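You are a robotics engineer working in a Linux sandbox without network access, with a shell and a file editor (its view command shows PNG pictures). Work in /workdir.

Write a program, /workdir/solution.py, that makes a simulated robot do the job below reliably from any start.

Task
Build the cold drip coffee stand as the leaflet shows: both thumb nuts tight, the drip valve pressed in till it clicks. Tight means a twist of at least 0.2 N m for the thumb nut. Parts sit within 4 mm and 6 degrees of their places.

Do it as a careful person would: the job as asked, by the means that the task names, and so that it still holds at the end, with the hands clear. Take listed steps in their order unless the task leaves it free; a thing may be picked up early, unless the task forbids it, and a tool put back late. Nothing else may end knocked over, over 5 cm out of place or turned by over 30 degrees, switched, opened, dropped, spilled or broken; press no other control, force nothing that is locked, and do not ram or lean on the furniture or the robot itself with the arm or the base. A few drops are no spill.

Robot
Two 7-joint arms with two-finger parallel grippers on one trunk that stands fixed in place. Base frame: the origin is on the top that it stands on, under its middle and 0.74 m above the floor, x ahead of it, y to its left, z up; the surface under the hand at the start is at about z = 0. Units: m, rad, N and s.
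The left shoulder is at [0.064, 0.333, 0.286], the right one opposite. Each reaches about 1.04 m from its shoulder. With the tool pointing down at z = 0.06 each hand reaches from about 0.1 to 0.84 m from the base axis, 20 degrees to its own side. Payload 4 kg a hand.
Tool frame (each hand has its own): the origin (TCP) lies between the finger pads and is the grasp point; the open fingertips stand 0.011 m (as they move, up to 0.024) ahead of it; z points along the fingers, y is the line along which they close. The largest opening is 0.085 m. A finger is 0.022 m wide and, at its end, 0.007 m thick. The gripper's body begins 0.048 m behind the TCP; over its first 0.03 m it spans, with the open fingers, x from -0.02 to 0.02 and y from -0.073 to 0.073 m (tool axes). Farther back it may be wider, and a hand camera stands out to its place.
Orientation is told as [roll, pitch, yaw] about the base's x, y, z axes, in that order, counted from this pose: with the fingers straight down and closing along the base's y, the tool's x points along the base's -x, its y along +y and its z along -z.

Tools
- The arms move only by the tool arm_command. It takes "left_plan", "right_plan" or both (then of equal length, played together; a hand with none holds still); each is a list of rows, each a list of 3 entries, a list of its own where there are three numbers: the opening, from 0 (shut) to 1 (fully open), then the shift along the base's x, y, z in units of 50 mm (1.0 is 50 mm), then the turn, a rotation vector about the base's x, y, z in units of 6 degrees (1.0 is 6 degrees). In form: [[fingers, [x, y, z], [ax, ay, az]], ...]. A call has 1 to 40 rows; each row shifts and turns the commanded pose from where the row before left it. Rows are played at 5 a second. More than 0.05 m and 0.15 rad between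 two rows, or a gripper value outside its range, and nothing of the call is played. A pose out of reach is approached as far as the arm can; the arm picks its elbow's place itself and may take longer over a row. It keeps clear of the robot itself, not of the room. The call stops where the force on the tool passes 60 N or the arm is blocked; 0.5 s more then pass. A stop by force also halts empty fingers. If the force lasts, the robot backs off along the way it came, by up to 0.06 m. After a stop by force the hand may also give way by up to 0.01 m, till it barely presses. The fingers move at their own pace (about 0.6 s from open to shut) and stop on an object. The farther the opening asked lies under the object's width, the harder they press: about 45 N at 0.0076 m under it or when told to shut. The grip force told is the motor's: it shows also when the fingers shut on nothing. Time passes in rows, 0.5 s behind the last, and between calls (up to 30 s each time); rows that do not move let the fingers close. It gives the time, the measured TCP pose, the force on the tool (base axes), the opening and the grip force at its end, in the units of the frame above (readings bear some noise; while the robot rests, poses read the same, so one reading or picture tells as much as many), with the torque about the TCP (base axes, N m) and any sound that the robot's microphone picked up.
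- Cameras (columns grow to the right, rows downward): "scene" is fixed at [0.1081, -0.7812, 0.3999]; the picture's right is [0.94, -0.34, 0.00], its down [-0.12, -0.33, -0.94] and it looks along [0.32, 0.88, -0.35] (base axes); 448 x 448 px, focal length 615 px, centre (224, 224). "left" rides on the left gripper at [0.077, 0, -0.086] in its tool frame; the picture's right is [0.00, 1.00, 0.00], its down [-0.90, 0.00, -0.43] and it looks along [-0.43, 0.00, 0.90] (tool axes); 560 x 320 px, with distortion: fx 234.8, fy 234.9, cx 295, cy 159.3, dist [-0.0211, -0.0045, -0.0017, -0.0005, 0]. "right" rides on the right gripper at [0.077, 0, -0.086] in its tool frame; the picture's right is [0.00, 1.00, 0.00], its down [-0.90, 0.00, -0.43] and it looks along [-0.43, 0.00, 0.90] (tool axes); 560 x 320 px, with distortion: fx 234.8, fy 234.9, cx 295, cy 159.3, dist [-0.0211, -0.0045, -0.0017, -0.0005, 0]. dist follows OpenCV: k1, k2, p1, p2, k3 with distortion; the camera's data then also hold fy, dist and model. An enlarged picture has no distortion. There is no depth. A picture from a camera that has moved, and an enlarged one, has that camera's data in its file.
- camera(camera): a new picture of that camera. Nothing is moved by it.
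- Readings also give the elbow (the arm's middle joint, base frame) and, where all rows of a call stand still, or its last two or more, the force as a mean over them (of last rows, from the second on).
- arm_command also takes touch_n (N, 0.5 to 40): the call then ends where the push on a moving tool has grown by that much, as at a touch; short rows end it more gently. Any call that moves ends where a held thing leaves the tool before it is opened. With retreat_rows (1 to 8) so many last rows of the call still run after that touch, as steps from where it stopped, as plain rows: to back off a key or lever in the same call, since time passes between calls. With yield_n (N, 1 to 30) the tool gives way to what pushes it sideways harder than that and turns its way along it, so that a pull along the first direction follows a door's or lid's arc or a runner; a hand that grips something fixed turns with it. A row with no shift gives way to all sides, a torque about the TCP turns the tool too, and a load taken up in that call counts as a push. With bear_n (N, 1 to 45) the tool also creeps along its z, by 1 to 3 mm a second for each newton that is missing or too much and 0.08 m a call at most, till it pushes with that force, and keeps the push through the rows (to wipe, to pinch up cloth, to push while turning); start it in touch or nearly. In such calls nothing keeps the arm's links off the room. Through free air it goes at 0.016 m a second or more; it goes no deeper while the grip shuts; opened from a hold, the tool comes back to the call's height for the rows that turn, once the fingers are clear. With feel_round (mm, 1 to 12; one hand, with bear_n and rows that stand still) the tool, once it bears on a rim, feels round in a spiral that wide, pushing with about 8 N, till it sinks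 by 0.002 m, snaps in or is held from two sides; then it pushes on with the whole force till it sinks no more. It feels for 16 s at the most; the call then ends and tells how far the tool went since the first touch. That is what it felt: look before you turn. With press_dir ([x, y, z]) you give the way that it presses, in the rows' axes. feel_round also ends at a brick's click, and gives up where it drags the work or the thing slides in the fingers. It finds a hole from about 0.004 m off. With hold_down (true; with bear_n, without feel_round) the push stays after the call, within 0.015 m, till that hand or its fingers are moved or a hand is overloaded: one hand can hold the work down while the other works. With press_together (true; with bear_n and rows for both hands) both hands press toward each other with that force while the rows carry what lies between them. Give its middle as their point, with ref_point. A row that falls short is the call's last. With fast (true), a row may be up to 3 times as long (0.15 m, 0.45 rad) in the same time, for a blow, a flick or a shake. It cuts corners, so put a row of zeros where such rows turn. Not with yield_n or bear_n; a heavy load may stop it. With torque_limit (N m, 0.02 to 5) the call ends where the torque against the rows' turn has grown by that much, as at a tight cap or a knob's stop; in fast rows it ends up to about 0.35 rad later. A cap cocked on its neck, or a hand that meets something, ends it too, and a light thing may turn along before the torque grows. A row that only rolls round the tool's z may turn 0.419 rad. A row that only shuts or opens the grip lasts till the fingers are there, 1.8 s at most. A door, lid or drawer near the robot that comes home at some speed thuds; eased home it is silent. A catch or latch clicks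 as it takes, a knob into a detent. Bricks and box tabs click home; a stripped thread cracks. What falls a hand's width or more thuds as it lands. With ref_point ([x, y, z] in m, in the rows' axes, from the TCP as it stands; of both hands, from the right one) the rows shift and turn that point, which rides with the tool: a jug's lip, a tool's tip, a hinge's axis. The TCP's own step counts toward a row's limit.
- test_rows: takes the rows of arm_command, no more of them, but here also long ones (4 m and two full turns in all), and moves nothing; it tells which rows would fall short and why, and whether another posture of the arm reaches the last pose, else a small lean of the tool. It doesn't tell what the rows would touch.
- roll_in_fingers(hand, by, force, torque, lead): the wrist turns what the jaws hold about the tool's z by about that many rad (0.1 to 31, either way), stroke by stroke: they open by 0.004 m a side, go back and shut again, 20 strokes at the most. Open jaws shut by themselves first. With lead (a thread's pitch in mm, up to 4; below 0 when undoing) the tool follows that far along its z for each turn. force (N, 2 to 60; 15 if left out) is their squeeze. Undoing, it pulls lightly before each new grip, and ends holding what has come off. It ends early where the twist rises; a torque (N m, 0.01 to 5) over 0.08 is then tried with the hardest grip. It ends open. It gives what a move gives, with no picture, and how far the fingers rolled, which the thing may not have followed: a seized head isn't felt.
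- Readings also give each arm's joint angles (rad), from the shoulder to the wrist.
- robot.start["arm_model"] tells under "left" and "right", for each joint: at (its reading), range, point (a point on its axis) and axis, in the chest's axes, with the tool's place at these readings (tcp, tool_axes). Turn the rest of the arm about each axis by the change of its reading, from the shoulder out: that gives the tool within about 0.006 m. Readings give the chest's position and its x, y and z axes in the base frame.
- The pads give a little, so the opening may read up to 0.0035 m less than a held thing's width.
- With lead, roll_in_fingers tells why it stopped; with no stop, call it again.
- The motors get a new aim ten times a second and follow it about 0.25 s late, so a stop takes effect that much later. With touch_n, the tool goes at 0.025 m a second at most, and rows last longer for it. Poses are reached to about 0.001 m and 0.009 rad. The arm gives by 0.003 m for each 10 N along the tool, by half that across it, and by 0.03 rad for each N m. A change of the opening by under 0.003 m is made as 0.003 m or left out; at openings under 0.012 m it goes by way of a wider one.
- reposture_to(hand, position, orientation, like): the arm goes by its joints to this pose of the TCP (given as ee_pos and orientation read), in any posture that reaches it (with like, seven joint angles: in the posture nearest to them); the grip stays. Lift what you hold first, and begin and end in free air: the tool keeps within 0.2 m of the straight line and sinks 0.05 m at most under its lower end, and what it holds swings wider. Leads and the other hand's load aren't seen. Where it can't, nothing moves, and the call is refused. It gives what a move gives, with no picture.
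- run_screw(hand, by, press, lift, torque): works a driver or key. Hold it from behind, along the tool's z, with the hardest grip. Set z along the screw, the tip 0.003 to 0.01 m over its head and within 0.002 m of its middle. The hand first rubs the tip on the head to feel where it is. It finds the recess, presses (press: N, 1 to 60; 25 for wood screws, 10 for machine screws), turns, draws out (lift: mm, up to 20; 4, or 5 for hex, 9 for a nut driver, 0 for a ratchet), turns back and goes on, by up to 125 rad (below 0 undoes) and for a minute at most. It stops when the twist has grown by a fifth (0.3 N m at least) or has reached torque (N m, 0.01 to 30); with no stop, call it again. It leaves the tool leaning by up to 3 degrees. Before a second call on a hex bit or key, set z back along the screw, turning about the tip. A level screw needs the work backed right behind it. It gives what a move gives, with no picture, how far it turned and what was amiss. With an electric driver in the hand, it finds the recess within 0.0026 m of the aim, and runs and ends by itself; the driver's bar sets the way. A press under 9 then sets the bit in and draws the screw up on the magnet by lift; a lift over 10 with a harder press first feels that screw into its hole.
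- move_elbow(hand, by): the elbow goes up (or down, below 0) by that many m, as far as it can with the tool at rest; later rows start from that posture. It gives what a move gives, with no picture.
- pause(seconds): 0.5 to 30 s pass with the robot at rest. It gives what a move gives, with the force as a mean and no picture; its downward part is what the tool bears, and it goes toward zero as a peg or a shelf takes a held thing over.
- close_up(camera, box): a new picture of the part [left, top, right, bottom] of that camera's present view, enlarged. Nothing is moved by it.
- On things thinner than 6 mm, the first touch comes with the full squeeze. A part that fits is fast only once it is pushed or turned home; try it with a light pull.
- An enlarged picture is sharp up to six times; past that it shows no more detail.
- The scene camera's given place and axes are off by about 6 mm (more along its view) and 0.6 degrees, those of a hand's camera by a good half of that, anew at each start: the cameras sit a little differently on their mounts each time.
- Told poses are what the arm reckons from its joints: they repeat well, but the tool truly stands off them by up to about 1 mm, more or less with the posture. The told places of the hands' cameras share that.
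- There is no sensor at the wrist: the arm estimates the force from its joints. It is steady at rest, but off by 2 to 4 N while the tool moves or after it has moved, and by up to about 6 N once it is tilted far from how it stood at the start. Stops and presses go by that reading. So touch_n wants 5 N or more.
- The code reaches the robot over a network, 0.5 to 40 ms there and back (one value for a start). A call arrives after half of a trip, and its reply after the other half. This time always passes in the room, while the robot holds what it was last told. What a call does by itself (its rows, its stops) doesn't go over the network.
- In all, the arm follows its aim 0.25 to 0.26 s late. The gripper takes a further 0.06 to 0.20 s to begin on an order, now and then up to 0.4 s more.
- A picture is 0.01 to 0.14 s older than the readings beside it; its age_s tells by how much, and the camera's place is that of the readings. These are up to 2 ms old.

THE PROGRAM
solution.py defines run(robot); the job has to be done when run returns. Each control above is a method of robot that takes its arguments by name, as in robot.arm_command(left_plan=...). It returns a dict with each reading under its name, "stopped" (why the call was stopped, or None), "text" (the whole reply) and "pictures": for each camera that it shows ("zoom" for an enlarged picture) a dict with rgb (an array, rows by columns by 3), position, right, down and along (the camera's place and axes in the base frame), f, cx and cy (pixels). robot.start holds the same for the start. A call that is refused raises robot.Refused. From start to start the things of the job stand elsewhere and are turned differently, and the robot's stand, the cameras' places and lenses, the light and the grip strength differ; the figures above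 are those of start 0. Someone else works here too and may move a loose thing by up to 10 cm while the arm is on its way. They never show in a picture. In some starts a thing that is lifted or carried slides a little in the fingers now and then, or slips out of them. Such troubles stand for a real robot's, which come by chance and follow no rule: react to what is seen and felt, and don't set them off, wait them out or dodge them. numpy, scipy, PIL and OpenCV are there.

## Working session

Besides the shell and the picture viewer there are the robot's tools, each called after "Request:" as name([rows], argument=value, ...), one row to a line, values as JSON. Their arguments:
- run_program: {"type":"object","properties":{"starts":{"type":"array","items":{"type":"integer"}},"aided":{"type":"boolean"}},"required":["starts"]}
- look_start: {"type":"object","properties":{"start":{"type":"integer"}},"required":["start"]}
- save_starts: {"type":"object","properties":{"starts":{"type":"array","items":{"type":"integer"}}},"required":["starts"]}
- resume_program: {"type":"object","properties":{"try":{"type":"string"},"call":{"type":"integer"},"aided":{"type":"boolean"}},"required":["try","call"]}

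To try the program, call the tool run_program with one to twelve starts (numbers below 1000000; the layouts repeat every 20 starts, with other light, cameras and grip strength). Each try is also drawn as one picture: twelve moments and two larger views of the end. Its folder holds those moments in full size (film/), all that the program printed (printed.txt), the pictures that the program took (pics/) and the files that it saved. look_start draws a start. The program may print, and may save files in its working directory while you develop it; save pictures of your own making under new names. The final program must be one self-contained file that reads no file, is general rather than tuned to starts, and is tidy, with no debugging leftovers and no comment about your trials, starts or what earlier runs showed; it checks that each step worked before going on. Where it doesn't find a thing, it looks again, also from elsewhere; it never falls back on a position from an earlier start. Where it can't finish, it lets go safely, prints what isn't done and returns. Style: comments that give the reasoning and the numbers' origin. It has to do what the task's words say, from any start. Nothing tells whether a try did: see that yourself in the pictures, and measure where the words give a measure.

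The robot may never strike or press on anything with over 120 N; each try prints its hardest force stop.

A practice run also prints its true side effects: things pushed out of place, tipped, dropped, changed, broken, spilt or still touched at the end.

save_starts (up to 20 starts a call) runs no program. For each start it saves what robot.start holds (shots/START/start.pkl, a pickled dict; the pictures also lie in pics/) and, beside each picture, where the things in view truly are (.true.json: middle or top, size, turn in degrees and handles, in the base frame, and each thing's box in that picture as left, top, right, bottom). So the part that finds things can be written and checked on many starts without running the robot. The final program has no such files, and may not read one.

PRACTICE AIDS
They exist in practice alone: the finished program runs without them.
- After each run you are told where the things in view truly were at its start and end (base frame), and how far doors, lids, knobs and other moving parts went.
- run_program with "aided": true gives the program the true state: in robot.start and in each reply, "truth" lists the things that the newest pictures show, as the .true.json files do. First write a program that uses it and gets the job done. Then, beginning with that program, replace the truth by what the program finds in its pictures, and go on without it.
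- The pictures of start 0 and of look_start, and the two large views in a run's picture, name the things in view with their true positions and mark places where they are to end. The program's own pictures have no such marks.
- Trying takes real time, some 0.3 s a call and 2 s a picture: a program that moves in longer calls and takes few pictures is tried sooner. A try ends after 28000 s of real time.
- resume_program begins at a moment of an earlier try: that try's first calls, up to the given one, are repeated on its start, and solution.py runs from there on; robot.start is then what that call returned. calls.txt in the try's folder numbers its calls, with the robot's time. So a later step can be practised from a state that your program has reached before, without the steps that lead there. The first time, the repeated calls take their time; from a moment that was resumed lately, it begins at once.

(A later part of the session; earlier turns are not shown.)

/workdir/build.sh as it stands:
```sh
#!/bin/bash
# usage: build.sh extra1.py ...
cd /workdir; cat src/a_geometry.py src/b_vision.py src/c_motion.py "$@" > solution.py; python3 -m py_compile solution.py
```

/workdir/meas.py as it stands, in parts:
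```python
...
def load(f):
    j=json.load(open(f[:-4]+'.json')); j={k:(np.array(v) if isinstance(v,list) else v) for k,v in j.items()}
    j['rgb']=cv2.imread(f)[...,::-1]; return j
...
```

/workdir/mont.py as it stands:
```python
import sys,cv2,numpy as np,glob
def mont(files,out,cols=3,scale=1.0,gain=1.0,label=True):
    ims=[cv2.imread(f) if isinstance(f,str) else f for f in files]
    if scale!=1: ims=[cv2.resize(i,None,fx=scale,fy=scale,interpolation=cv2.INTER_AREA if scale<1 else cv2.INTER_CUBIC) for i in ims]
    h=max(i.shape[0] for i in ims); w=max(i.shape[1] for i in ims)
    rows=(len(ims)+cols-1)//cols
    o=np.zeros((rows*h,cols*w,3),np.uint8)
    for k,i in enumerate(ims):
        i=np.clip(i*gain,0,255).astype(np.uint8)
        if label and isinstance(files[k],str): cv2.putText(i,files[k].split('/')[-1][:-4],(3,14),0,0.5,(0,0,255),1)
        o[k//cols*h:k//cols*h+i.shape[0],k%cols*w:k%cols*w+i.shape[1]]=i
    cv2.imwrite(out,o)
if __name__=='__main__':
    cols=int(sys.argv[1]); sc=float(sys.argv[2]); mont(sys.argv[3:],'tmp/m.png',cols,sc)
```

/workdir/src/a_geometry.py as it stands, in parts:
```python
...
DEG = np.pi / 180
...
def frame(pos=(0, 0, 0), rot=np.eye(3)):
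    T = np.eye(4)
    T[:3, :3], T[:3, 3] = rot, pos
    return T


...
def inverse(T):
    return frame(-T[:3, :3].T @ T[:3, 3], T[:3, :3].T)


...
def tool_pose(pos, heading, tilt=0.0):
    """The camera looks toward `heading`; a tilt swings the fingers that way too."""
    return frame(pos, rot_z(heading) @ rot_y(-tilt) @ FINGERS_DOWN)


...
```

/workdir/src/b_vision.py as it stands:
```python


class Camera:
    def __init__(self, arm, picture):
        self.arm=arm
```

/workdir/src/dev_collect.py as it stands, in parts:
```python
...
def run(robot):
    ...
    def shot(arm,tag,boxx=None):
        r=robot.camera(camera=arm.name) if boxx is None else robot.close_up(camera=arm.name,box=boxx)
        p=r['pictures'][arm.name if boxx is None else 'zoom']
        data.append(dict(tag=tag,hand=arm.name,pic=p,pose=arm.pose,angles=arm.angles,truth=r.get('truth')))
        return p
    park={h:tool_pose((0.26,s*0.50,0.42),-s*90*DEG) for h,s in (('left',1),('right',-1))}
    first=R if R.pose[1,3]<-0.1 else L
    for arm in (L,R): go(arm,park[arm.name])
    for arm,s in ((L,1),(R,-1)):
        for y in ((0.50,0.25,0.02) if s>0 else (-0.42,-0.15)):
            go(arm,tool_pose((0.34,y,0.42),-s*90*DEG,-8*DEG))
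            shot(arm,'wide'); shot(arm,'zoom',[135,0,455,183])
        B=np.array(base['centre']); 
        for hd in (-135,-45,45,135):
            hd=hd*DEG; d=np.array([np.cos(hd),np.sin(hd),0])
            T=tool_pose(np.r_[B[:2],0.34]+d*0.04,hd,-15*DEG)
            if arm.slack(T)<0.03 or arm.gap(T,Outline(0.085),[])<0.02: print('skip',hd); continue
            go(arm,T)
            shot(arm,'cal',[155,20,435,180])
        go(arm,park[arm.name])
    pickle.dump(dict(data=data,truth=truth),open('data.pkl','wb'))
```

Request:
run_program(starts=[20,21,22,23], aided=true)

```text
start 20: the program ran to its end; ended at 86 s after 37 calls; force stops 0; side effects: none; picture: runs/009_start20/film.png
truly, at the start (base frame, m): stand base middle [0.176, 0.121, 0.132], turned -128.0 degrees; long sleeve middle [0.586, 0.453, 0.07], turned -90.0 degrees; short sleeve middle [0.586, 0.353, 0.053], turned -90.0 degrees; stand shelf middle [0.395, 0.323, 0.017], turned -70.0 degrees; long sleeve middle [0.586, 0.403, 0.07], turned -90.0 degrees; short sleeve middle [0.586, 0.303, 0.053], turned -90.0 degrees; stand shelf middle [0.48, 0.353, 0.017], turned -70.0 degrees; coffee jug middle [0.461, 0.129, 0.046], turned 176.0 degrees; grounds cup middle [0.384, -0.002, 0.034], turned 121.0 degrees; water tank middle [0.445, -0.126, 0.051], turned 133.0 degrees; steel filter middle [0.345, 0.188, 0.023], turned 168.0 degrees; cup lid middle [0.465, -0.277, 0.008], turned 30.0 degrees; tank lid middle [0.294, -0.246, 0.008], turned -179.0 degrees; thumb nut middle [0.29, 0.39, 0.007], turned 1.0 degrees; thumb nut middle [0.33, 0.615, 0.007], turned 122.0 degrees; drip valve middle [0.488, -0.019, 0.066], turned -90.0 degrees
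truly, at the end (base frame, m): stand base middle [0.176, 0.121, 0.132], turned -128.0 degrees; long sleeve middle [0.586, 0.453, 0.07], turned -90.0 degrees; short sleeve middle [0.586, 0.353, 0.053], turned -90.0 degrees; stand shelf middle [0.395, 0.323, 0.017], turned -70.0 degrees; long sleeve middle [0.586, 0.403, 0.07], turned -90.0 degrees; short sleeve middle [0.586, 0.303, 0.053], turned -90.0 degrees; stand shelf middle [0.48, 0.353, 0.017], turned -70.0 degrees; coffee jug middle [0.461, 0.129, 0.046], turned 176.0 degrees; grounds cup middle [0.384, -0.002, 0.034], turned 121.0 degrees; water tank middle [0.445, -0.126, 0.051], turned 133.0 degrees; steel filter middle [0.345, 0.188, 0.023], turned 168.0 degrees; cup lid middle [0.465, -0.277, 0.008], turned 30.0 degrees; tank lid middle [0.294, -0.246, 0.008], turned -179.0 degrees; thumb nut middle [0.29, 0.39, 0.007], turned 1.0 degrees; thumb nut middle [0.33, 0.615, 0.007], turned 122.0 degrees; drip valve middle [0.488, -0.019, 0.066], turned -90.0 degrees

start 21: the program ran to its end; ended at 80 s after 36 calls; force stops 0; side effects: none; picture: runs/009_start21/film.png
truly, at the start (base frame, m): stand base middle [0.291, 0.04, 0.132], turned -2.0 degrees; long sleeve middle [0.49, 0.242, 0.07], turned -89.0 degrees; short sleeve middle [0.491, 0.142, 0.053], turned -89.0 degrees; stand shelf middle [0.308, 0.258, 0.017], turned -84.0 degrees; long sleeve middle [0.491, 0.192, 0.07], turned -89.0 degrees; short sleeve middle [0.492, 0.092, 0.053], turned -89.0 degrees; stand shelf middle [0.397, 0.268, 0.017], turned -84.0 degrees; coffee jug middle [0.31, -0.281, 0.046], turned -155.0 degrees; grounds cup middle [0.391, -0.083, 0.034], turned 45.0 degrees; water tank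 middle [0.163, -0.19, 0.051], turned -48.0 degrees; steel filter middle [0.506, -0.022, 0.023], turned -2.0 degrees; cup lid middle [0.515, -0.403, 0.008], turned -91.0 degrees; tank lid middle [0.429, -0.384, 0.008], turned 173.0 degrees; thumb nut middle [0.169, 0.179, 0.007], turned 63.0 degrees; thumb nut middle [0.624, 0.302, 0.007], turned 90.0 degrees; drip valve middle [0.513, -0.114, 0.066], turned -105.0 degrees
truly, at the end (base frame, m): stand base middle [0.291, 0.04, 0.132], turned -2.0 degrees; long sleeve middle [0.49, 0.242, 0.07], turned -89.0 degrees; short sleeve middle [0.491, 0.142, 0.053], turned -89.0 degrees; stand shelf middle [0.308, 0.258, 0.017], turned -84.0 degrees; long sleeve middle [0.491, 0.192, 0.07], turned -89.0 degrees; short sleeve middle [0.492, 0.092, 0.053], turned -89.0 degrees; stand shelf middle [0.397, 0.268, 0.017], turned -84.0 degrees; coffee jug middle [0.31, -0.281, 0.046], turned -155.0 degrees; grounds cup middle [0.391, -0.083, 0.034], turned 45.0 degrees; water tank middle [0.163, -0.19, 0.051], turned -48.0 degrees; steel filter middle [0.506, -0.022, 0.023], turned -2.0 degrees; cup lid middle [0.515, -0.403, 0.008], turned -91.0 degrees; tank lid middle [0.429, -0.384, 0.008], turned 173.0 degrees; thumb nut middle [0.169, 0.179, 0.007], turned 63.0 degrees; thumb nut middle [0.624, 0.302, 0.007], turned 90.0 degrees; drip valve middle [0.513, -0.114, 0.066], turned -105.0 degrees
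skip -0.7853981633974483

start 22: the program ran to its end; ended at 79 s after 35 calls; force stops 0; side effects: none; picture: runs/009_start22/film.png
truly, at the start (base frame, m): stand base middle [0.321, -0.059, 0.132], turned -173.0 degrees; long sleeve middle [0.455, 0.357, 0.07], turned -83.0 degrees; short sleeve middle [0.466, 0.258, 0.053], turned -83.0 degrees; stand shelf middle [0.163, 0.209, 0.017], turned -99.0 degrees; long sleeve middle [0.46, 0.307, 0.07], turned -83.0 degrees; short sleeve middle [0.472, 0.208, 0.053], turned -83.0 degrees; grounds cup middle [0.239, -0.349, 0.034], turned 146.0 degrees; water tank middle [0.384, -0.192, 0.051], turned -21.0 degrees; steel filter middle [0.409, 0.064, 0.023], turned 10.0 degrees; cup lid middle [0.347, -0.402, 0.008], turned 154.0 degrees; tank lid middle [0.176, -0.468, 0.008], turned -9.0 degrees; thumb nut middle [0.564, 0.345, 0.007], turned 109.0 degrees; drip valve middle [0.362, -0.288, 0.066], turned -83.0 degrees; leaflet middle [0.618, -0.064, 0.133], turned -89.0 degrees; valve holder middle [0.36, -0.287, 0.016], turned -83.0 degrees; peg holder middle [0.463, 0.283, 0.015], turned -83.0 degrees
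truly, at the end (base frame, m): stand base middle [0.321, -0.059, 0.132], turned -173.0 degrees; long sleeve middle [0.455, 0.357, 0.07], turned -83.0 degrees; short sleeve middle [0.466, 0.258, 0.053], turned -83.0 degrees; stand shelf middle [0.163, 0.209, 0.017], turned -99.0 degrees; long sleeve middle [0.46, 0.307, 0.07], turned -83.0 degrees; short sleeve middle [0.472, 0.208, 0.053], turned -83.0 degrees; stand shelf middle [0.252, 0.195, 0.017], turned -99.0 degrees; coffee jug middle [0.128, -0.109, 0.046], turned -111.0 degrees; grounds cup middle [0.239, -0.349, 0.034], turned 146.0 degrees; water tank middle [0.384, -0.192, 0.051], turned -21.0 degrees; steel filter middle [0.409, 0.064, 0.023], turned 10.0 degrees; cup lid middle [0.347, -0.402, 0.008], turned 154.0 degrees; tank lid middle [0.176, -0.468, 0.008], turned -9.0 degrees; thumb nut middle [0.206, 0.046, 0.007], turned -66.0 degrees; thumb nut middle [0.564, 0.345, 0.007], turned 109.0 degrees; drip valve middle [0.362, -0.288, 0.066], turned -83.0 degrees
skip 0.7853981633974483

start 23: the program ran to its end; ended at 98 s after 38 calls; force stops 0; side effects: none; picture: runs/009_start23/film.png
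truly, at the start (base frame, m): stand base middle [0.199, -0.014, 0.132], turned -174.0 degrees; long sleeve middle [0.439, 0.443, 0.07], turned -76.0 degrees; short sleeve middle [0.463, 0.346, 0.053], turned -76.0 degrees; stand shelf middle [0.238, 0.394, 0.017], turned -67.0 degrees; long sleeve middle [0.451, 0.395, 0.07], turned -76.0 degrees; short sleeve middle [0.475, 0.298, 0.053], turned -76.0 degrees; stand shelf middle [0.321, 0.43, 0.017], turned -67.0 degrees; coffee jug middle [0.318, 0.106, 0.046], turned 54.0 degrees; grounds cup middle [0.28, 0.201, 0.034], turned -85.0 degrees; water tank middle [0.582, -0.147, 0.051], turned 30.0 degrees; steel filter middle [0.122, 0.161, 0.023], turned 101.0 degrees; cup lid middle [0.355, -0.293, 0.008], turned 51.0 degrees; tank lid middle [0.434, 0.014, 0.008], turned -176.0 degrees; thumb nut middle [0.158, 0.523, 0.007], turned -97.0 degrees; thumb nut middle [0.456, 0.209, 0.007], turned -69.0 degrees; drip valve middle [0.43, -0.125, 0.066], turned -85.0 degrees
truly, at the end (base frame, m): stand base middle [0.199, -0.014, 0.132], turned -174.0 degrees; long sleeve middle [0.439, 0.443, 0.07], turned -76.0 degrees; short sleeve middle [0.463, 0.346, 0.053], turned -76.0 degrees; stand shelf middle [0.238, 0.394, 0.017], turned -67.0 degrees; long sleeve middle [0.451, 0.395, 0.07], turned -76.0 degrees; short sleeve middle [0.475, 0.298, 0.053], turned -76.0 degrees; stand shelf middle [0.321, 0.43, 0.017], turned -67.0 degrees; coffee jug middle [0.318, 0.106, 0.046], turned 54.0 degrees; grounds cup middle [0.28, 0.201, 0.034], turned -85.0 degrees; water tank middle [0.582, -0.147, 0.051], turned 30.0 degrees; steel filter middle [0.122, 0.161, 0.023], turned 101.0 degrees; cup lid middle [0.355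, -0.293, 0.008], turned 51.0 degrees; tank lid middle [0.434, 0.014, 0.008], turned -176.0 degrees; thumb nut middle [0.158, 0.523, 0.007], turned -97.0 degrees; thumb nut middle [0.456, 0.209, 0.007], turned -69.0 degrees; drip valve middle [0.43, -0.125, 0.066], turned -85.0 degrees
```

```bash
cd /workdir; ls runs
```

```text
002_start1
003_start0
004_start0
005_start0
006_start0
007_start0
008_start0
009_start20
009_start21
009_start22
009_start23
```

```bash
cd /workdir; python3 -c "
from mont import *; import pickle
exec(open('src/a_geometry.py').read())
np.set_printoptions(precision=2,suppress=True)
d=pickle.load(open('runs/009_start22/data.pkl','rb'))
mont([np.ascontiguousarray(x['pic']['rgb'][...,::-1]) for x in d['data']],'tmp/m.png',3)
for s in (20,22):
  d=pickle.load(open(f'runs/009_start{s}/data.pkl','rb'))
  for x in d['data']:
    if x['tag']=='zoom': continue
    p=x['pic']; C=frame(p['position'],np.c_[p['right'],p['down'],p['along']]); M=inverse(x['pose'])@C
    print(x['hand'],x['tag'],M[:3,3]*1e3,M[:3,2]*1e3,M[:3,0]*1e3)
"
```

```text
left wide [ 77.67   0.32 -86.78] [-429.27   -1.34  903.13] [   0.01 1000.      1.41]
left wide [ 77.58   0.47 -86.89] [-428.9    -0.73  903.39] [  -0.94 1000.01    0.39]
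left wide [ 77.36   0.34 -86.75] [-429.89   -0.13  902.85] [   0.97 1000.01    0.46]
left cal [ 77.61  -0.31 -86.71] [-429.45   -0.66  903.11] [  0.32 999.99   1.02]
left cal [ 77.14   0.84 -86.99] [-428.92    0.43  903.33] [  0.56 999.99  -0.26]
left cal [ 75.92  -0.07 -87.11] [-430.48    1.1   902.6 ] [ -0.11 999.99  -1.27]
left cal [ 76.94  -0.69 -86.98] [-431.7    -0.41  902.02] [   0.9  1000.      0.87]
right wide [ 76.62  -0.07 -85.78] [-430.69    1.43  902.43] [   1.22 1000.01   -0.96]
right wide [ 76.44   0.13 -85.76] [-430.16    1.33  902.72] [  -0.26 1000.     -1.63]
right cal [ 76.8   -0.45 -85.89] [-429.9    -1.77  902.88] [ -0.3  999.99   1.82]
right cal [ 77.05  -0.09 -85.41] [-429.32    0.39  903.1 ] [   0.42 1000.07   -0.2 ]
right cal [ 76.66   0.46 -85.77] [-430.55    1.4   902.58] [  1.02 999.99  -1.07]
right cal [ 76.32   0.3  -85.86] [-432.39   -0.71  901.78] [  0.2  999.99   0.91]
left wide [ 77.62  -0.43 -87.08] [-430.08    0.65  902.83] [   1.15 1000.01   -0.03]
left wide [ 77.73  -0.4  -87.14] [-429.91    0.44  902.85] [   0.83 1000.03   -0.01]
left wide [ 77.63  -0.5  -87.15] [-430.21    0.44  902.81] [   1.51 1000.03    0.18]
left cal [ 76.97  -0.93 -87.14] [-429.86    0.61  902.91] [  1.46 999.96   0.04]
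left cal [ 77.86   0.31 -86.91] [-429.68   -0.97  902.96] [   2.44 1000.02    2.2 ]
left cal [ 77.4    0.91 -87.44] [-430.7     1.5   902.51] [   1.39 1000.01   -1.05]
left cal [ 76.29   0.02 -87.11] [-430.91   -0.71  902.32] [  1.79 999.99   1.55]
right wide [ 76.94   0.61 -85.83] [-429.99    0.33  902.83] [   1.09 1000.01    0.15]
right wide [ 77.12   0.88 -85.63] [-430.28   -0.27  902.8 ] [   1.15 1000.      0.95]
right cal [ 76.07  -0.3  -85.57] [-431.33    0.71  902.12] [  0.71 999.99  -0.47]
right cal [ 77.12  -0.72 -85.24] [-430.74    0.38  902.4 ] [   1.84 1000.      0.45]
right cal [ 76.36   0.85 -85.75] [-430.34    0.22  902.64] [   1.94 1000.02    0.59]
```

View /workdir/tmp/m.png

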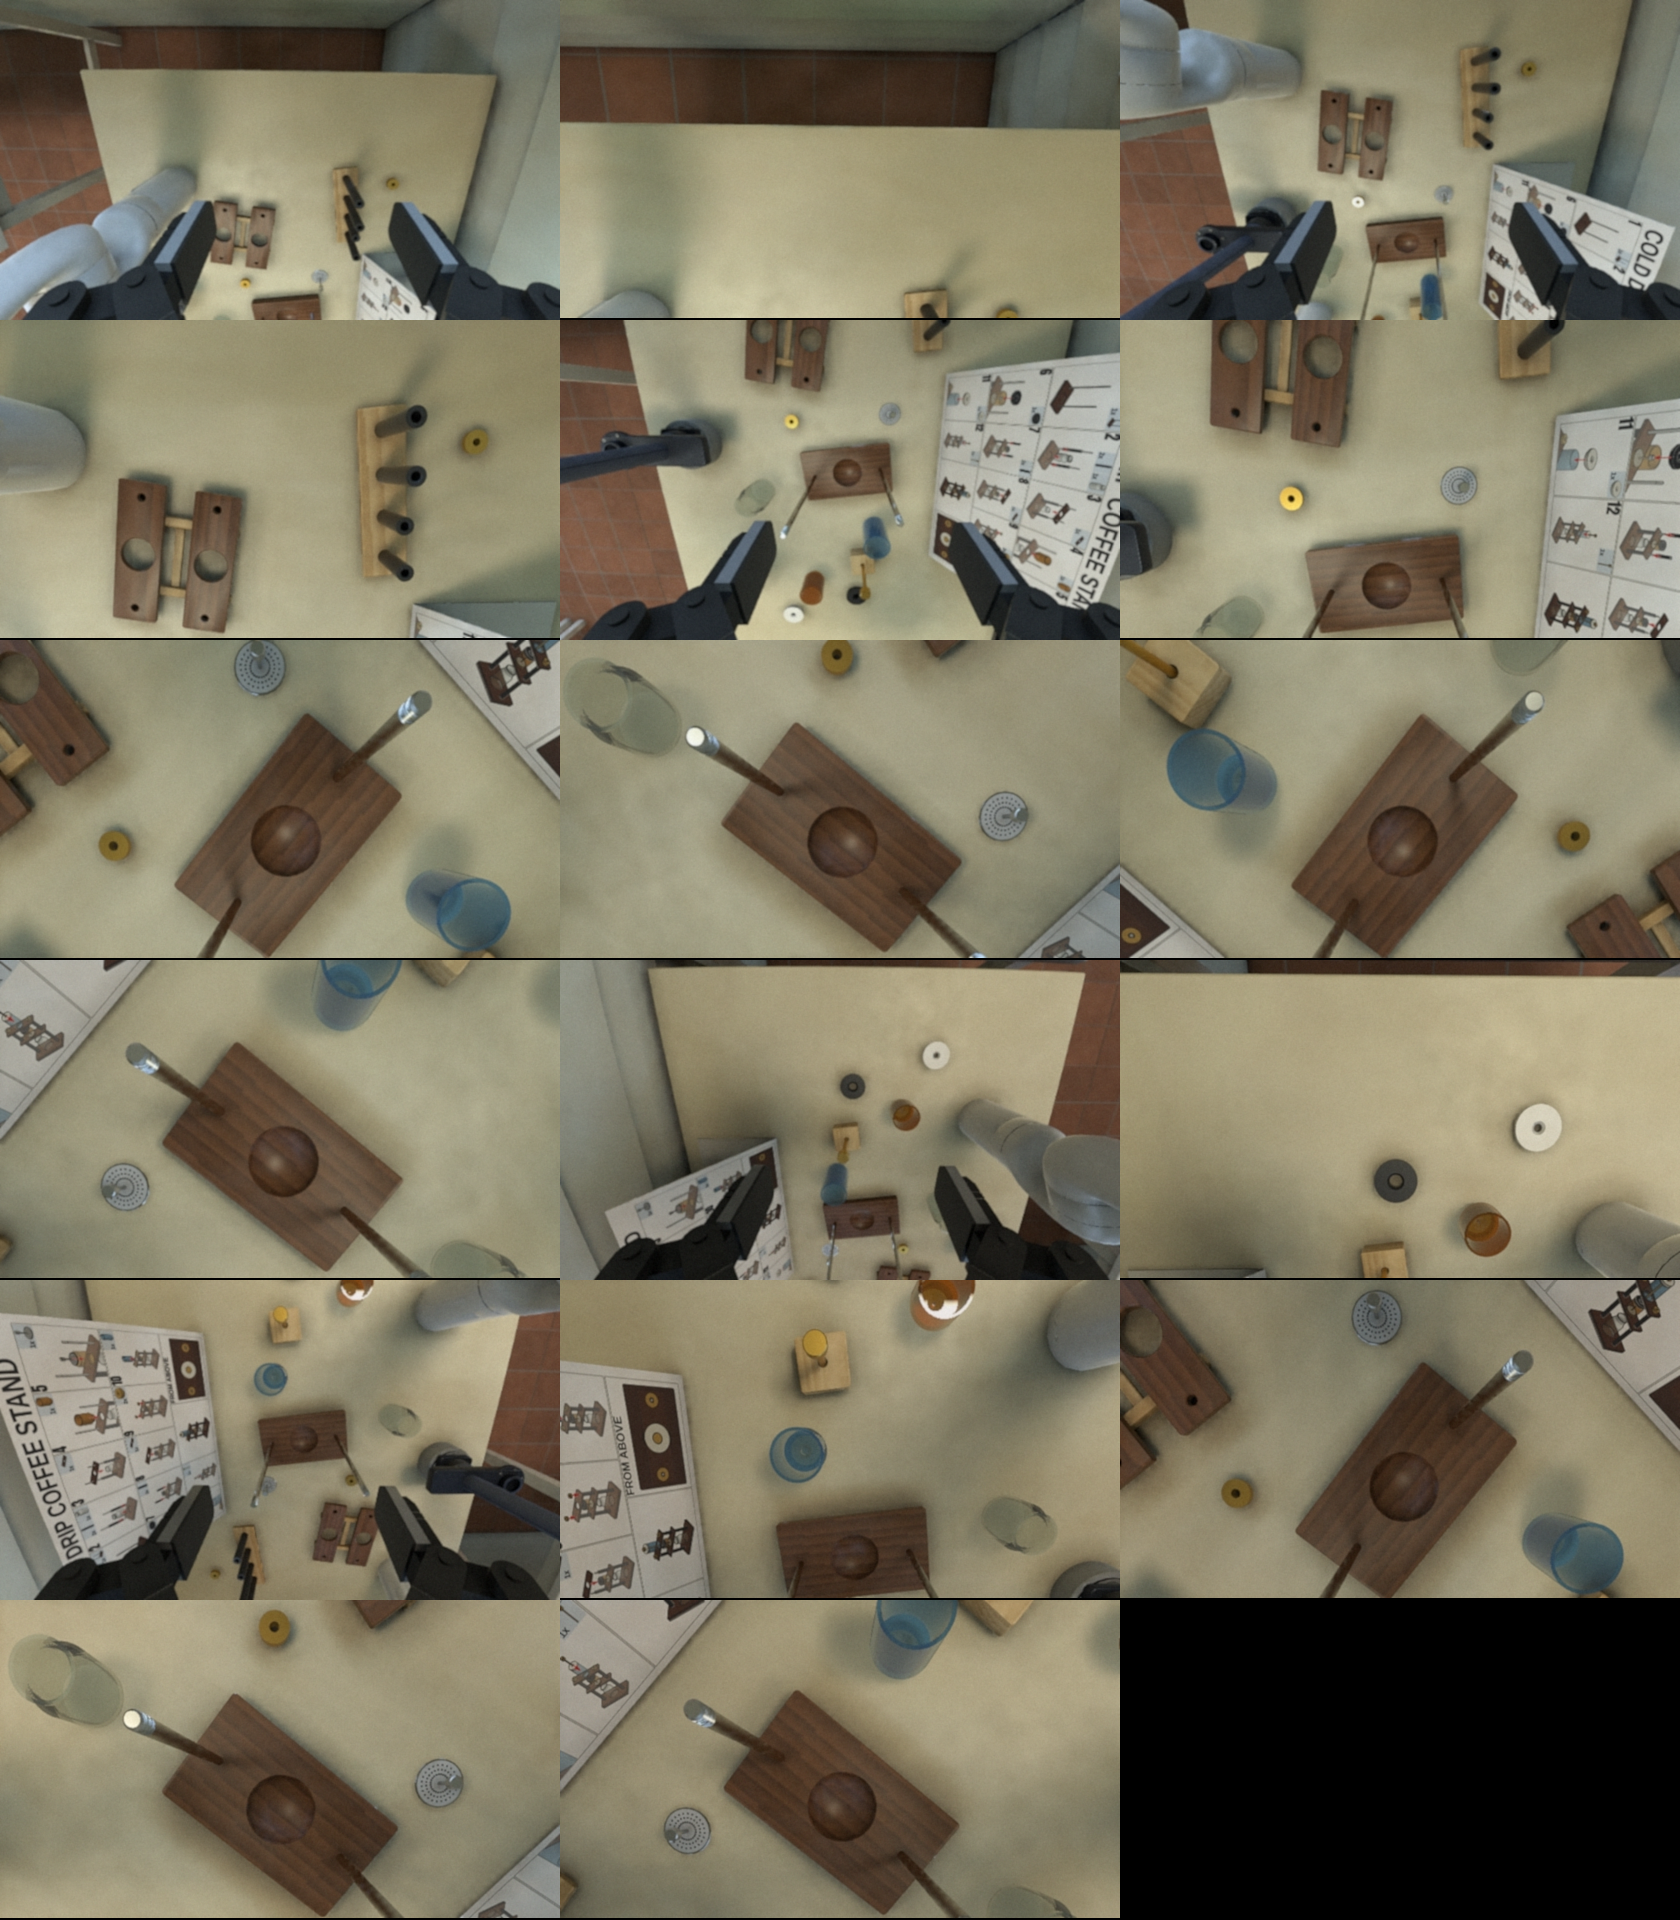

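```bash
cd /workdir; python3 - <<'E'
s=open('src/dev_collect.py').read()
s=s.replace("((0.50,0.25,0.02) if s>0 else (-0.42,-0.15))","((0.45,0.15) if s>0 else (-0.40,-0.12))")
s=s.replace("T=tool_pose(np.r_[B[:2],0.34]+d*0.04,hd,-15*DEG)","T=tool_pose(np.r_[B[:2],0.36]+d*0.02,hd,-12*DEG)")
s=s.replace("for hd in (-135,-45,45,135):\n            hd=hd*DEG","for hd in sorted((base['yaw']+k*90+180)%360-180 for k in range(4)):\n            hd=hd*DEG")
s=s.replace("shot(arm,'cal',[155,20,435,180])","shot(arm,'cal',[145,10,445,181])")
open('src/dev_collect.py','w').write(s)
E
./build.sh src/dev_collect.py
```

```text
(no output)
```

Request:
run_program(starts=[24,25,26,27,28,29,30,31], aided=true)

```text
start 24: the program ran to its end; ended at 84 s after 33 calls; force stops 0; side effects: none; picture: runs/010_start24/film.png
truly, at the start (base frame, m): stand base middle [0.303, 0.05, 0.132], turned 128.0 degrees; long sleeve middle [0.501, 0.295, 0.07], turned -82.0 degrees; short sleeve middle [0.516, 0.196, 0.053], turned -82.0 degrees; stand shelf middle [0.2, 0.274, 0.017], turned -88.0 degrees; long sleeve middle [0.508, 0.245, 0.07], turned -82.0 degrees; short sleeve middle [0.523, 0.146, 0.053], turned -82.0 degrees; stand shelf middle [0.29, 0.277, 0.017], turned -88.0 degrees; coffee jug middle [0.446, -0.214, 0.046], turned -177.0 degrees; grounds cup middle [0.588, -0.418, 0.034], turned -112.0 degrees; water tank middle [0.509, -0.089, 0.051], turned 88.0 degrees; steel filter middle [0.503, 0.024, 0.023], turned 47.0 degrees; cup lid middle [0.246, -0.284, 0.008], turned -118.0 degrees; tank lid middle [0.441, -0.35, 0.008], turned 135.0 degrees; thumb nut middle [0.573, 0.498, 0.007], turned 93.0 degrees; thumb nut middle [0.622, 0.291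, 0.007], turned -69.0 degrees; drip valve middle [0.529, -0.175, 0.066], turned -94.0 degrees
truly, at the end (base frame, m): stand base middle [0.303, 0.05, 0.132], turned 128.0 degrees; long sleeve middle [0.501, 0.295, 0.07], turned -82.0 degrees; short sleeve middle [0.516, 0.196, 0.053], turned -82.0 degrees; stand shelf middle [0.2, 0.274, 0.017], turned -88.0 degrees; long sleeve middle [0.508, 0.245, 0.07], turned -82.0 degrees; short sleeve middle [0.523, 0.146, 0.053], turned -82.0 degrees; stand shelf middle [0.29, 0.277, 0.017], turned -88.0 degrees; coffee jug middle [0.446, -0.214, 0.046], turned -177.0 degrees; grounds cup middle [0.588, -0.418, 0.034], turned -112.0 degrees; water tank middle [0.509, -0.089, 0.051], turned 88.0 degrees; steel filter middle [0.503, 0.024, 0.023], turned 47.0 degrees; cup lid middle [0.246, -0.284, 0.008], turned -118.0 degrees; tank lid middle [0.441, -0.35, 0.008], turned 135.0 degrees; thumb nut middle [0.573, 0.498, 0.007], turned 93.0 degrees; thumb nut middle [0.622, 0.291, 0.007], turned -69.0 degrees; drip valve middle [0.529, -0.175, 0.066], turned -94.0 degrees
skip -0.9075712110370514

start 25: the program ran to its end; ended at 93 s after 36 calls; force stops 0; side effects: none; picture: runs/010_start25/film.png
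truly, at the start (base frame, m): stand base middle [0.317, 0.018, 0.132], turned -27.0 degrees; long sleeve middle [0.395, 0.315, 0.07], turned -88.0 degrees; short sleeve middle [0.398, 0.215, 0.053], turned -88.0 degrees; stand shelf middle [0.161, 0.312, 0.017], turned -98.0 degrees; long sleeve middle [0.396, 0.265, 0.07], turned -88.0 degrees; short sleeve middle [0.399, 0.166, 0.053], turned -88.0 degrees; stand shelf middle [0.25, 0.3, 0.017], turned -98.0 degrees; coffee jug middle [0.127, -0.015, 0.046], turned -104.0 degrees; grounds cup middle [0.215, -0.342, 0.034], turned 70.0 degrees; water tank middle [0.188, -0.155, 0.051], turned 169.0 degrees; steel filter middle [0.323, -0.28, 0.023], turned -143.0 degrees; cup lid middle [0.047, -0.214, 0.008], turned -171.0 degrees; tank lid middle [0.465, -0.346, 0.008], turned -36.0 degrees; thumb nut middle [0.497, 0.34, 0.007], turned -50.0 degrees; thumb nut middle [0.526, 0.398, 0.007], turned -7.0 degrees; drip valve middle [0.383, -0.149, 0.066], turned -101.0 degrees
truly, at the end (base frame, m): stand base middle [0.317, 0.018, 0.132], turned -27.0 degrees; long sleeve middle [0.395, 0.315, 0.07], turned -88.0 degrees; short sleeve middle [0.398, 0.215, 0.053], turned -88.0 degrees; stand shelf middle [0.161, 0.312, 0.017], turned -98.0 degrees; long sleeve middle [0.396, 0.265, 0.07], turned -88.0 degrees; short sleeve middle [0.399, 0.166, 0.053], turned -88.0 degrees; stand shelf middle [0.25, 0.3, 0.017], turned -98.0 degrees; coffee jug middle [0.127, -0.015, 0.046], turned -104.0 degrees; grounds cup middle [0.215, -0.342, 0.034], turned 70.0 degrees; water tank middle [0.188, -0.155, 0.051], turned 169.0 degrees; steel filter middle [0.323, -0.28, 0.023], turned -143.0 degrees; cup lid middle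 [0.047, -0.214, 0.008], turned -171.0 degrees; tank lid middle [0.465, -0.346, 0.008], turned -36.0 degrees; thumb nut middle [0.497, 0.34, 0.007], turned -50.0 degrees; thumb nut middle [0.526, 0.398, 0.007], turned -7.0 degrees; drip valve middle [0.383, -0.149, 0.066], turned -101.0 degrees

start 26: the program ran to its end; ended at 93 s after 36 calls; force stops 0; side effects: none; picture: runs/010_start26/film.png
truly, at the start (base frame, m): stand base middle [0.19, 0.083, 0.132], turned -73.0 degrees; long sleeve middle [0.495, 0.423, 0.07], turned -103.0 degrees; short sleeve middle [0.473, 0.325, 0.053], turned -103.0 degrees; stand shelf middle [0.254, 0.363, 0.017], turned -94.0 degrees; long sleeve middle [0.484, 0.374, 0.07], turned -103.0 degrees; short sleeve middle [0.462, 0.276, 0.053], turned -103.0 degrees; stand shelf middle [0.344, 0.357, 0.017], turned -94.0 degrees; coffee jug middle [0.417, 0.057, 0.046], turned 94.0 degrees; grounds cup middle [0.239, -0.145, 0.034], turned -80.0 degrees; water tank middle [0.335, -0.209, 0.051], turned -157.0 degrees; steel filter middle [0.469, 0.195, 0.023], turned -130.0 degrees; cup lid middle [0.193, -0.301, 0.008], turned 91.0 degrees; tank lid middle [0.498, -0.302, 0.008], turned -89.0 degrees; thumb nut middle [0.15, 0.23, 0.007], turned -48.0 degrees; thumb nut middle [0.493, 0.535, 0.007], turned 134.0 degrees; drip valve middle [0.429, -0.11, 0.066], turned -119.0 degrees
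truly, at the end (base frame, m): stand base middle [0.19, 0.083, 0.132], turned -73.0 degrees; long sleeve middle [0.495, 0.423, 0.07], turned -103.0 degrees; short sleeve middle [0.473, 0.325, 0.053], turned -103.0 degrees; stand shelf middle [0.254, 0.363, 0.017], turned -94.0 degrees; long sleeve middle [0.484, 0.374, 0.07], turned -103.0 degrees; short sleeve middle [0.462, 0.276, 0.053], turned -103.0 degrees; stand shelf middle [0.344, 0.357, 0.017], turned -94.0 degrees; coffee jug middle [0.417, 0.057, 0.046], turned 94.0 degrees; grounds cup middle [0.239, -0.145, 0.034], turned -80.0 degrees; water tank middle [0.335, -0.209, 0.051], turned -157.0 degrees; steel filter middle [0.469, 0.195, 0.023], turned -130.0 degrees; cup lid middle [0.193, -0.301, 0.008], turned 91.0 degrees; tank lid middle [0.498, -0.302, 0.008], turned -89.0 degrees; thumb nut middle [0.15, 0.23, 0.007], turned -48.0 degrees; thumb nut middle [0.493, 0.535, 0.007], turned 134.0 degrees; drip valve middle [0.429, -0.11, 0.066], turned -119.0 degrees

start 27: the program ran to its end; ended at 75 s after 30 calls; force stops 0; side effects: none; picture: runs/010_start27/film.png
truly, at the start (base frame, m): stand base middle [0.305, 0.194, 0.132], turned -177.0 degrees; long sleeve middle [0.526, 0.42, 0.07], turned -58.0 degrees; short sleeve middle [0.579, 0.336, 0.053], turned -58.0 degrees; stand shelf middle [0.35, 0.388, 0.017], turned -89.0 degrees; long sleeve middle [0.553, 0.378, 0.07], turned -58.0 degrees; short sleeve middle [0.606, 0.294, 0.053], turned -58.0 degrees; stand shelf middle [0.44, 0.39, 0.017], turned -89.0 degrees; coffee jug middle [0.469, 0.104, 0.046], turned -60.0 degrees; grounds cup middle [0.472, -0.256, 0.034], turned 62.0 degrees; water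 tank middle [0.465, -0.16, 0.051], turned -101.0 degrees; steel filter middle [0.294, 0.043, 0.023], turned 16.0 degrees; cup lid middle [0.205, -0.081, 0.008], turned 110.0 degrees; tank lid middle [0.21, -0.259, 0.008], turned 38.0 degrees; thumb nut middle [0.511, 0.51, 0.007], turned -39.0 degrees; drip valve middle [0.439, -0.071, 0.066], turned -108.0 degrees; valve holder middle [0.438, -0.07, 0.016], turned -108.0 degrees
truly, at the end (base frame, m): stand base middle [0.305, 0.194, 0.132], turned -177.0 degrees; short sleeve middle [0.579, 0.336, 0.053], turned -58.0 degrees; stand shelf middle [0.35, 0.388, 0.017], turned -89.0 degrees; long sleeve middle [0.553, 0.378, 0.07], turned -58.0 degrees; short sleeve middle [0.606, 0.294, 0.053], turned -58.0 degrees; stand shelf middle [0.44, 0.39, 0.017], turned -89.0 degrees; coffee jug middle [0.469, 0.104, 0.046], turned -60.0 degrees; grounds cup middle [0.472, -0.256, 0.034], turned 62.0 degrees; water tank middle [0.465, -0.16, 0.051], turned -101.0 degrees; steel filter middle [0.294, 0.043, 0.023], turned 16.0 degrees; cup lid middle [0.205, -0.081, 0.008], turned 110.0 degrees; tank lid middle [0.21, -0.259, 0.008], turned 38.0 degrees; thumb nut middle [0.17, 0.401, 0.007], turned -22.0 degrees; drip valve middle [0.439, -0.071, 0.066], turned -108.0 degrees; shelf rest middle [0.395, 0.389, 0.006], turned -89.0 degrees
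skip 0.05235987755982989
skip 1.6231562043547265

start 28: the program ran to its end; ended at 91 s after 37 calls; force stops 0; side effects: none; picture: runs/010_start28/film.png
truly, at the start (base frame, m): stand base middle [0.394, 0.036, 0.132], turned 175.0 degrees; long sleeve middle [0.515, 0.381, 0.07], turned -97.0 degrees; short sleeve middle [0.502, 0.282, 0.053], turned -97.0 degrees; stand shelf middle [0.244, 0.287, 0.017], turned -125.0 degrees; long sleeve middle [0.509, 0.331, 0.07], turned -97.0 degrees; short sleeve middle [0.496, 0.232, 0.053], turned -97.0 degrees; stand shelf middle [0.318, 0.235, 0.017], turned -125.0 degrees; coffee jug middle [0.327, -0.094, 0.046], turned 138.0 degrees; grounds cup middle [0.331, -0.22, 0.034], turned 166.0 degrees; water tank middle [0.519, -0.244, 0.051], turned -34.0 degrees; steel filter middle [0.42, -0.149, 0.023], turned 90.0 degrees; cup lid middle [0.154, -0.192, 0.008], turned 147.0 degrees; tank lid middle [0.367, -0.407, 0.008], turned -171.0 degrees; thumb nut middle [0.409, 0.365, 0.007], turned 112.0 degrees; thumb nut middle [0.296, 0.46, 0.007], turned 110.0 degrees; drip valve middle [0.512, -0.119, 0.066], turned -103.0 degrees
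truly, at the end (base frame, m): stand base middle [0.394, 0.036, 0.132], turned 175.0 degrees; long sleeve middle [0.515, 0.381, 0.07], turned -97.0 degrees; short sleeve middle [0.502, 0.282, 0.053], turned -97.0 degrees; stand shelf middle [0.244, 0.287, 0.017], turned -125.0 degrees; long sleeve middle [0.509, 0.331, 0.07], turned -97.0 degrees; short sleeve middle [0.496, 0.232, 0.053], turned -97.0 degrees; stand shelf middle [0.318, 0.235, 0.017], turned -125.0 degrees; coffee jug middle [0.327, -0.094, 0.046], turned 138.0 degrees; grounds cup middle [0.331, -0.22, 0.034], turned 166.0 degrees; water tank middle [0.519, -0.244, 0.051], turned -34.0 degrees; steel filter middle [0.42, -0.149, 0.023], turned 90.0 degrees; cup lid middle [0.154, -0.192, 0.008], turned 147.0 degrees; tank lid middle [0.367, -0.407, 0.008], turned -171.0 degrees; thumb nut middle [0.409, 0.365, 0.007], turned 112.0 degrees; thumb nut middle [0.296, 0.46, 0.007], turned 110.0 degrees; drip valve middle [0.512, -0.119, 0.066], turned -103.0 degrees

start 29: the program ran to its end; ended at 83 s after 33 calls; force stops 0; side effects: none; picture: runs/010_start29/film.png
truly, at the start (base frame, m): stand base middle [0.42, 0.06, 0.132], turned -144.0 degrees; long sleeve middle [0.537, 0.38, 0.07], turned -87.0 degrees; short sleeve middle [0.543, 0.28, 0.053], turned -87.0 degrees; stand shelf middle [0.351, 0.29, 0.017], turned -72.0 degrees; long sleeve middle [0.54, 0.33, 0.07], turned -87.0 degrees; short sleeve middle [0.545, 0.23, 0.053], turned -87.0 degrees; stand shelf middle [0.437, 0.318, 0.017], turned -72.0 degrees; coffee jug middle [0.485, -0.161, 0.046], turned -47.0 degrees; grounds cup middle [0.284, -0.104, 0.034], turned -71.0 degrees; water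 tank middle [0.385, -0.232, 0.051], turned 39.0 degrees; steel filter middle [0.262, 0.105, 0.023], turned 158.0 degrees; cup lid middle [0.408, -0.332, 0.008], turned -69.0 degrees; tank lid middle [0.178, -0.191, 0.008], turned -136.0 degrees; thumb nut middle [0.188, 0.149, 0.007], turned -134.0 degrees; thumb nut middle [0.419, 0.441, 0.007], turned 85.0 degrees; drip valve middle [0.388, -0.109, 0.066], turned -72.0 degrees
truly, at the end (base frame, m): stand base middle [0.42, 0.06, 0.132], turned -144.0 degrees; long sleeve middle [0.537, 0.38, 0.07], turned -87.0 degrees; short sleeve middle [0.543, 0.28, 0.053], turned -87.0 degrees; stand shelf middle [0.351, 0.29, 0.017], turned -72.0 degrees; long sleeve middle [0.54, 0.33, 0.07], turned -87.0 degrees; short sleeve middle [0.545, 0.23, 0.053], turned -87.0 degrees; stand shelf middle [0.437, 0.318, 0.017], turned -72.0 degrees; coffee jug middle [0.485, -0.161, 0.046], turned -47.0 degrees; grounds cup middle [0.284, -0.104, 0.034], turned -71.0 degrees; water tank middle [0.385, -0.232, 0.051], turned 39.0 degrees; steel filter middle [0.262, 0.105, 0.023], turned 158.0 degrees; cup lid middle [0.408, -0.332, 0.008], turned -69.0 degrees; tank lid middle [0.178, -0.191, 0.008], turned -136.0 degrees; thumb nut middle [0.188, 0.149, 0.007], turned -134.0 degrees; drip valve middle [0.388, -0.109, 0.066], turned -72.0 degrees
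skip 0.6283185307179586

start 30: the program ran to its end; ended at 76 s after 32 calls; force stops 0; side effects: none; picture: runs/010_start30/film.png
truly, at the start (base frame, m): stand base middle [0.26, 0.069, 0.132], turned -111.0 degrees; long sleeve middle [0.487, 0.419, 0.07], turned -83.0 degrees; short sleeve middle [0.499, 0.32, 0.053], turned -83.0 degrees; stand shelf middle [0.206, 0.318, 0.017], turned -79.0 degrees; long sleeve middle [0.493, 0.369, 0.07], turned -83.0 degrees; short sleeve middle [0.505, 0.27, 0.053], turned -83.0 degrees; stand shelf middle [0.295, 0.335, 0.017], turned -79.0 degrees; coffee jug middle [0.239, -0.174, 0.046], turned 114.0 degrees; grounds cup middle [0.449, -0.317, 0.034], turned -93.0 degrees; water tank middle [0.418, 0.089, 0.051], turned -138.0 degrees; steel filter middle [0.498, 0.065, 0.023], turned -90.0 degrees; cup lid middle [0.555, -0.27, 0.008], turned 28.0 degrees; tank lid middle [0.344, -0.132, 0.008], turned -67.0 degrees; thumb nut middle [0.453, 0.506, 0.007], turned 166.0 degrees; thumb nut middle [0.57, 0.303, 0.007], turned 13.0 degrees; drip valve middle [0.483, -0.116, 0.066], turned -80.0 degrees
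truly, at the end (base frame, m): stand base middle [0.26, 0.069, 0.132], turned -111.0 degrees; long sleeve middle [0.487, 0.419, 0.07], turned -83.0 degrees; short sleeve middle [0.499, 0.32, 0.053], turned -83.0 degrees; stand shelf middle [0.206, 0.318, 0.017], turned -79.0 degrees; long sleeve middle [0.493, 0.369, 0.07], turned -83.0 degrees; short sleeve middle [0.505, 0.27, 0.053], turned -83.0 degrees; stand shelf middle [0.295, 0.335, 0.017], turned -79.0 degrees; coffee jug middle [0.239, -0.174, 0.046], turned 114.0 degrees; grounds cup middle [0.449, -0.317, 0.034], turned -93.0 degrees; water tank middle [0.418, 0.089, 0.051], turned -138.0 degrees; steel filter middle [0.498, 0.065, 0.023], turned -90.0 degrees; cup lid middle [0.555, -0.27, 0.008], turned 28.0 degrees; tank lid middle [0.344, -0.132, 0.008], turned -67.0 degrees; thumb nut middle [0.453, 0.506, 0.007], turned 166.0 degrees; thumb nut middle [0.57, 0.303, 0.007], turned 13.0 degrees; drip valve middle [0.483, -0.116, 0.066], turned -80.0 degrees
skip 1.2042771838760873

start 31: the program ran to its end; ended at 80 s after 32 calls; force stops 0; side effects: none; picture: runs/010_start31/film.png
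truly, at the start (base frame, m): stand base middle [0.203, 0.153, 0.132], turned -135.0 degrees; long sleeve middle [0.434, 0.447, 0.07], turned -93.0 degrees; short sleeve middle [0.429, 0.347, 0.053], turned -93.0 degrees; stand shelf middle [0.255, 0.392, 0.017], turned -87.0 degrees; long sleeve middle [0.431, 0.397, 0.07], turned -93.0 degrees; short sleeve middle [0.427, 0.297, 0.053], turned -93.0 degrees; stand shelf middle [0.345, 0.397, 0.017], turned -87.0 degrees; coffee jug middle [0.405, 0.104, 0.046], turned -76.0 degrees; grounds cup middle [0.251, -0.323, 0.034], turned 94.0 degrees; water tank middle [0.366, -0.147, 0.051], turned 160.0 degrees; steel filter middle [0.451, 0.197, 0.023], turned -61.0 degrees; tank lid middle [0.394, -0.007, 0.008], turned 22.0 degrees; thumb nut middle [0.136, 0.435, 0.007], turned 22.0 degrees; thumb nut middle [0.23, 0.534, 0.007], turned -124.0 degrees; drip valve middle [0.462, -0.1, 0.066], turned -101.0 degrees; peg holder middle [0.43, 0.372, 0.015], turned -93.0 degrees
truly, at the end (base frame, m): stand base middle [0.203, 0.153, 0.132], turned -135.0 degrees; long sleeve middle [0.434, 0.447, 0.07], turned -93.0 degrees; short sleeve middle [0.429, 0.347, 0.053], turned -93.0 degrees; stand shelf middle [0.255, 0.392, 0.017], turned -87.0 degrees; long sleeve middle [0.431, 0.397, 0.07], turned -93.0 degrees; short sleeve middle [0.427, 0.297, 0.053], turned -93.0 degrees; stand shelf middle [0.345, 0.397, 0.017], turned -87.0 degrees; coffee jug middle [0.405, 0.104, 0.046], turned -76.0 degrees; grounds cup middle [0.251, -0.323, 0.034], turned 94.0 degrees; water tank middle [0.366, -0.147, 0.051], turned 160.0 degrees; steel filter middle [0.451, 0.197, 0.023], turned -61.0 degrees; cup lid middle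 [0.18, -0.037, 0.008], turned -176.0 degrees; tank lid middle [0.394, -0.007, 0.008], turned 22.0 degrees; thumb nut middle [0.136, 0.435, 0.007], turned 22.0 degrees; thumb nut middle [0.23, 0.534, 0.007], turned -124.0 degrees; drip valve middle [0.462, -0.1, 0.066], turned -101.0 degrees
skip -0.7853981633974483
```

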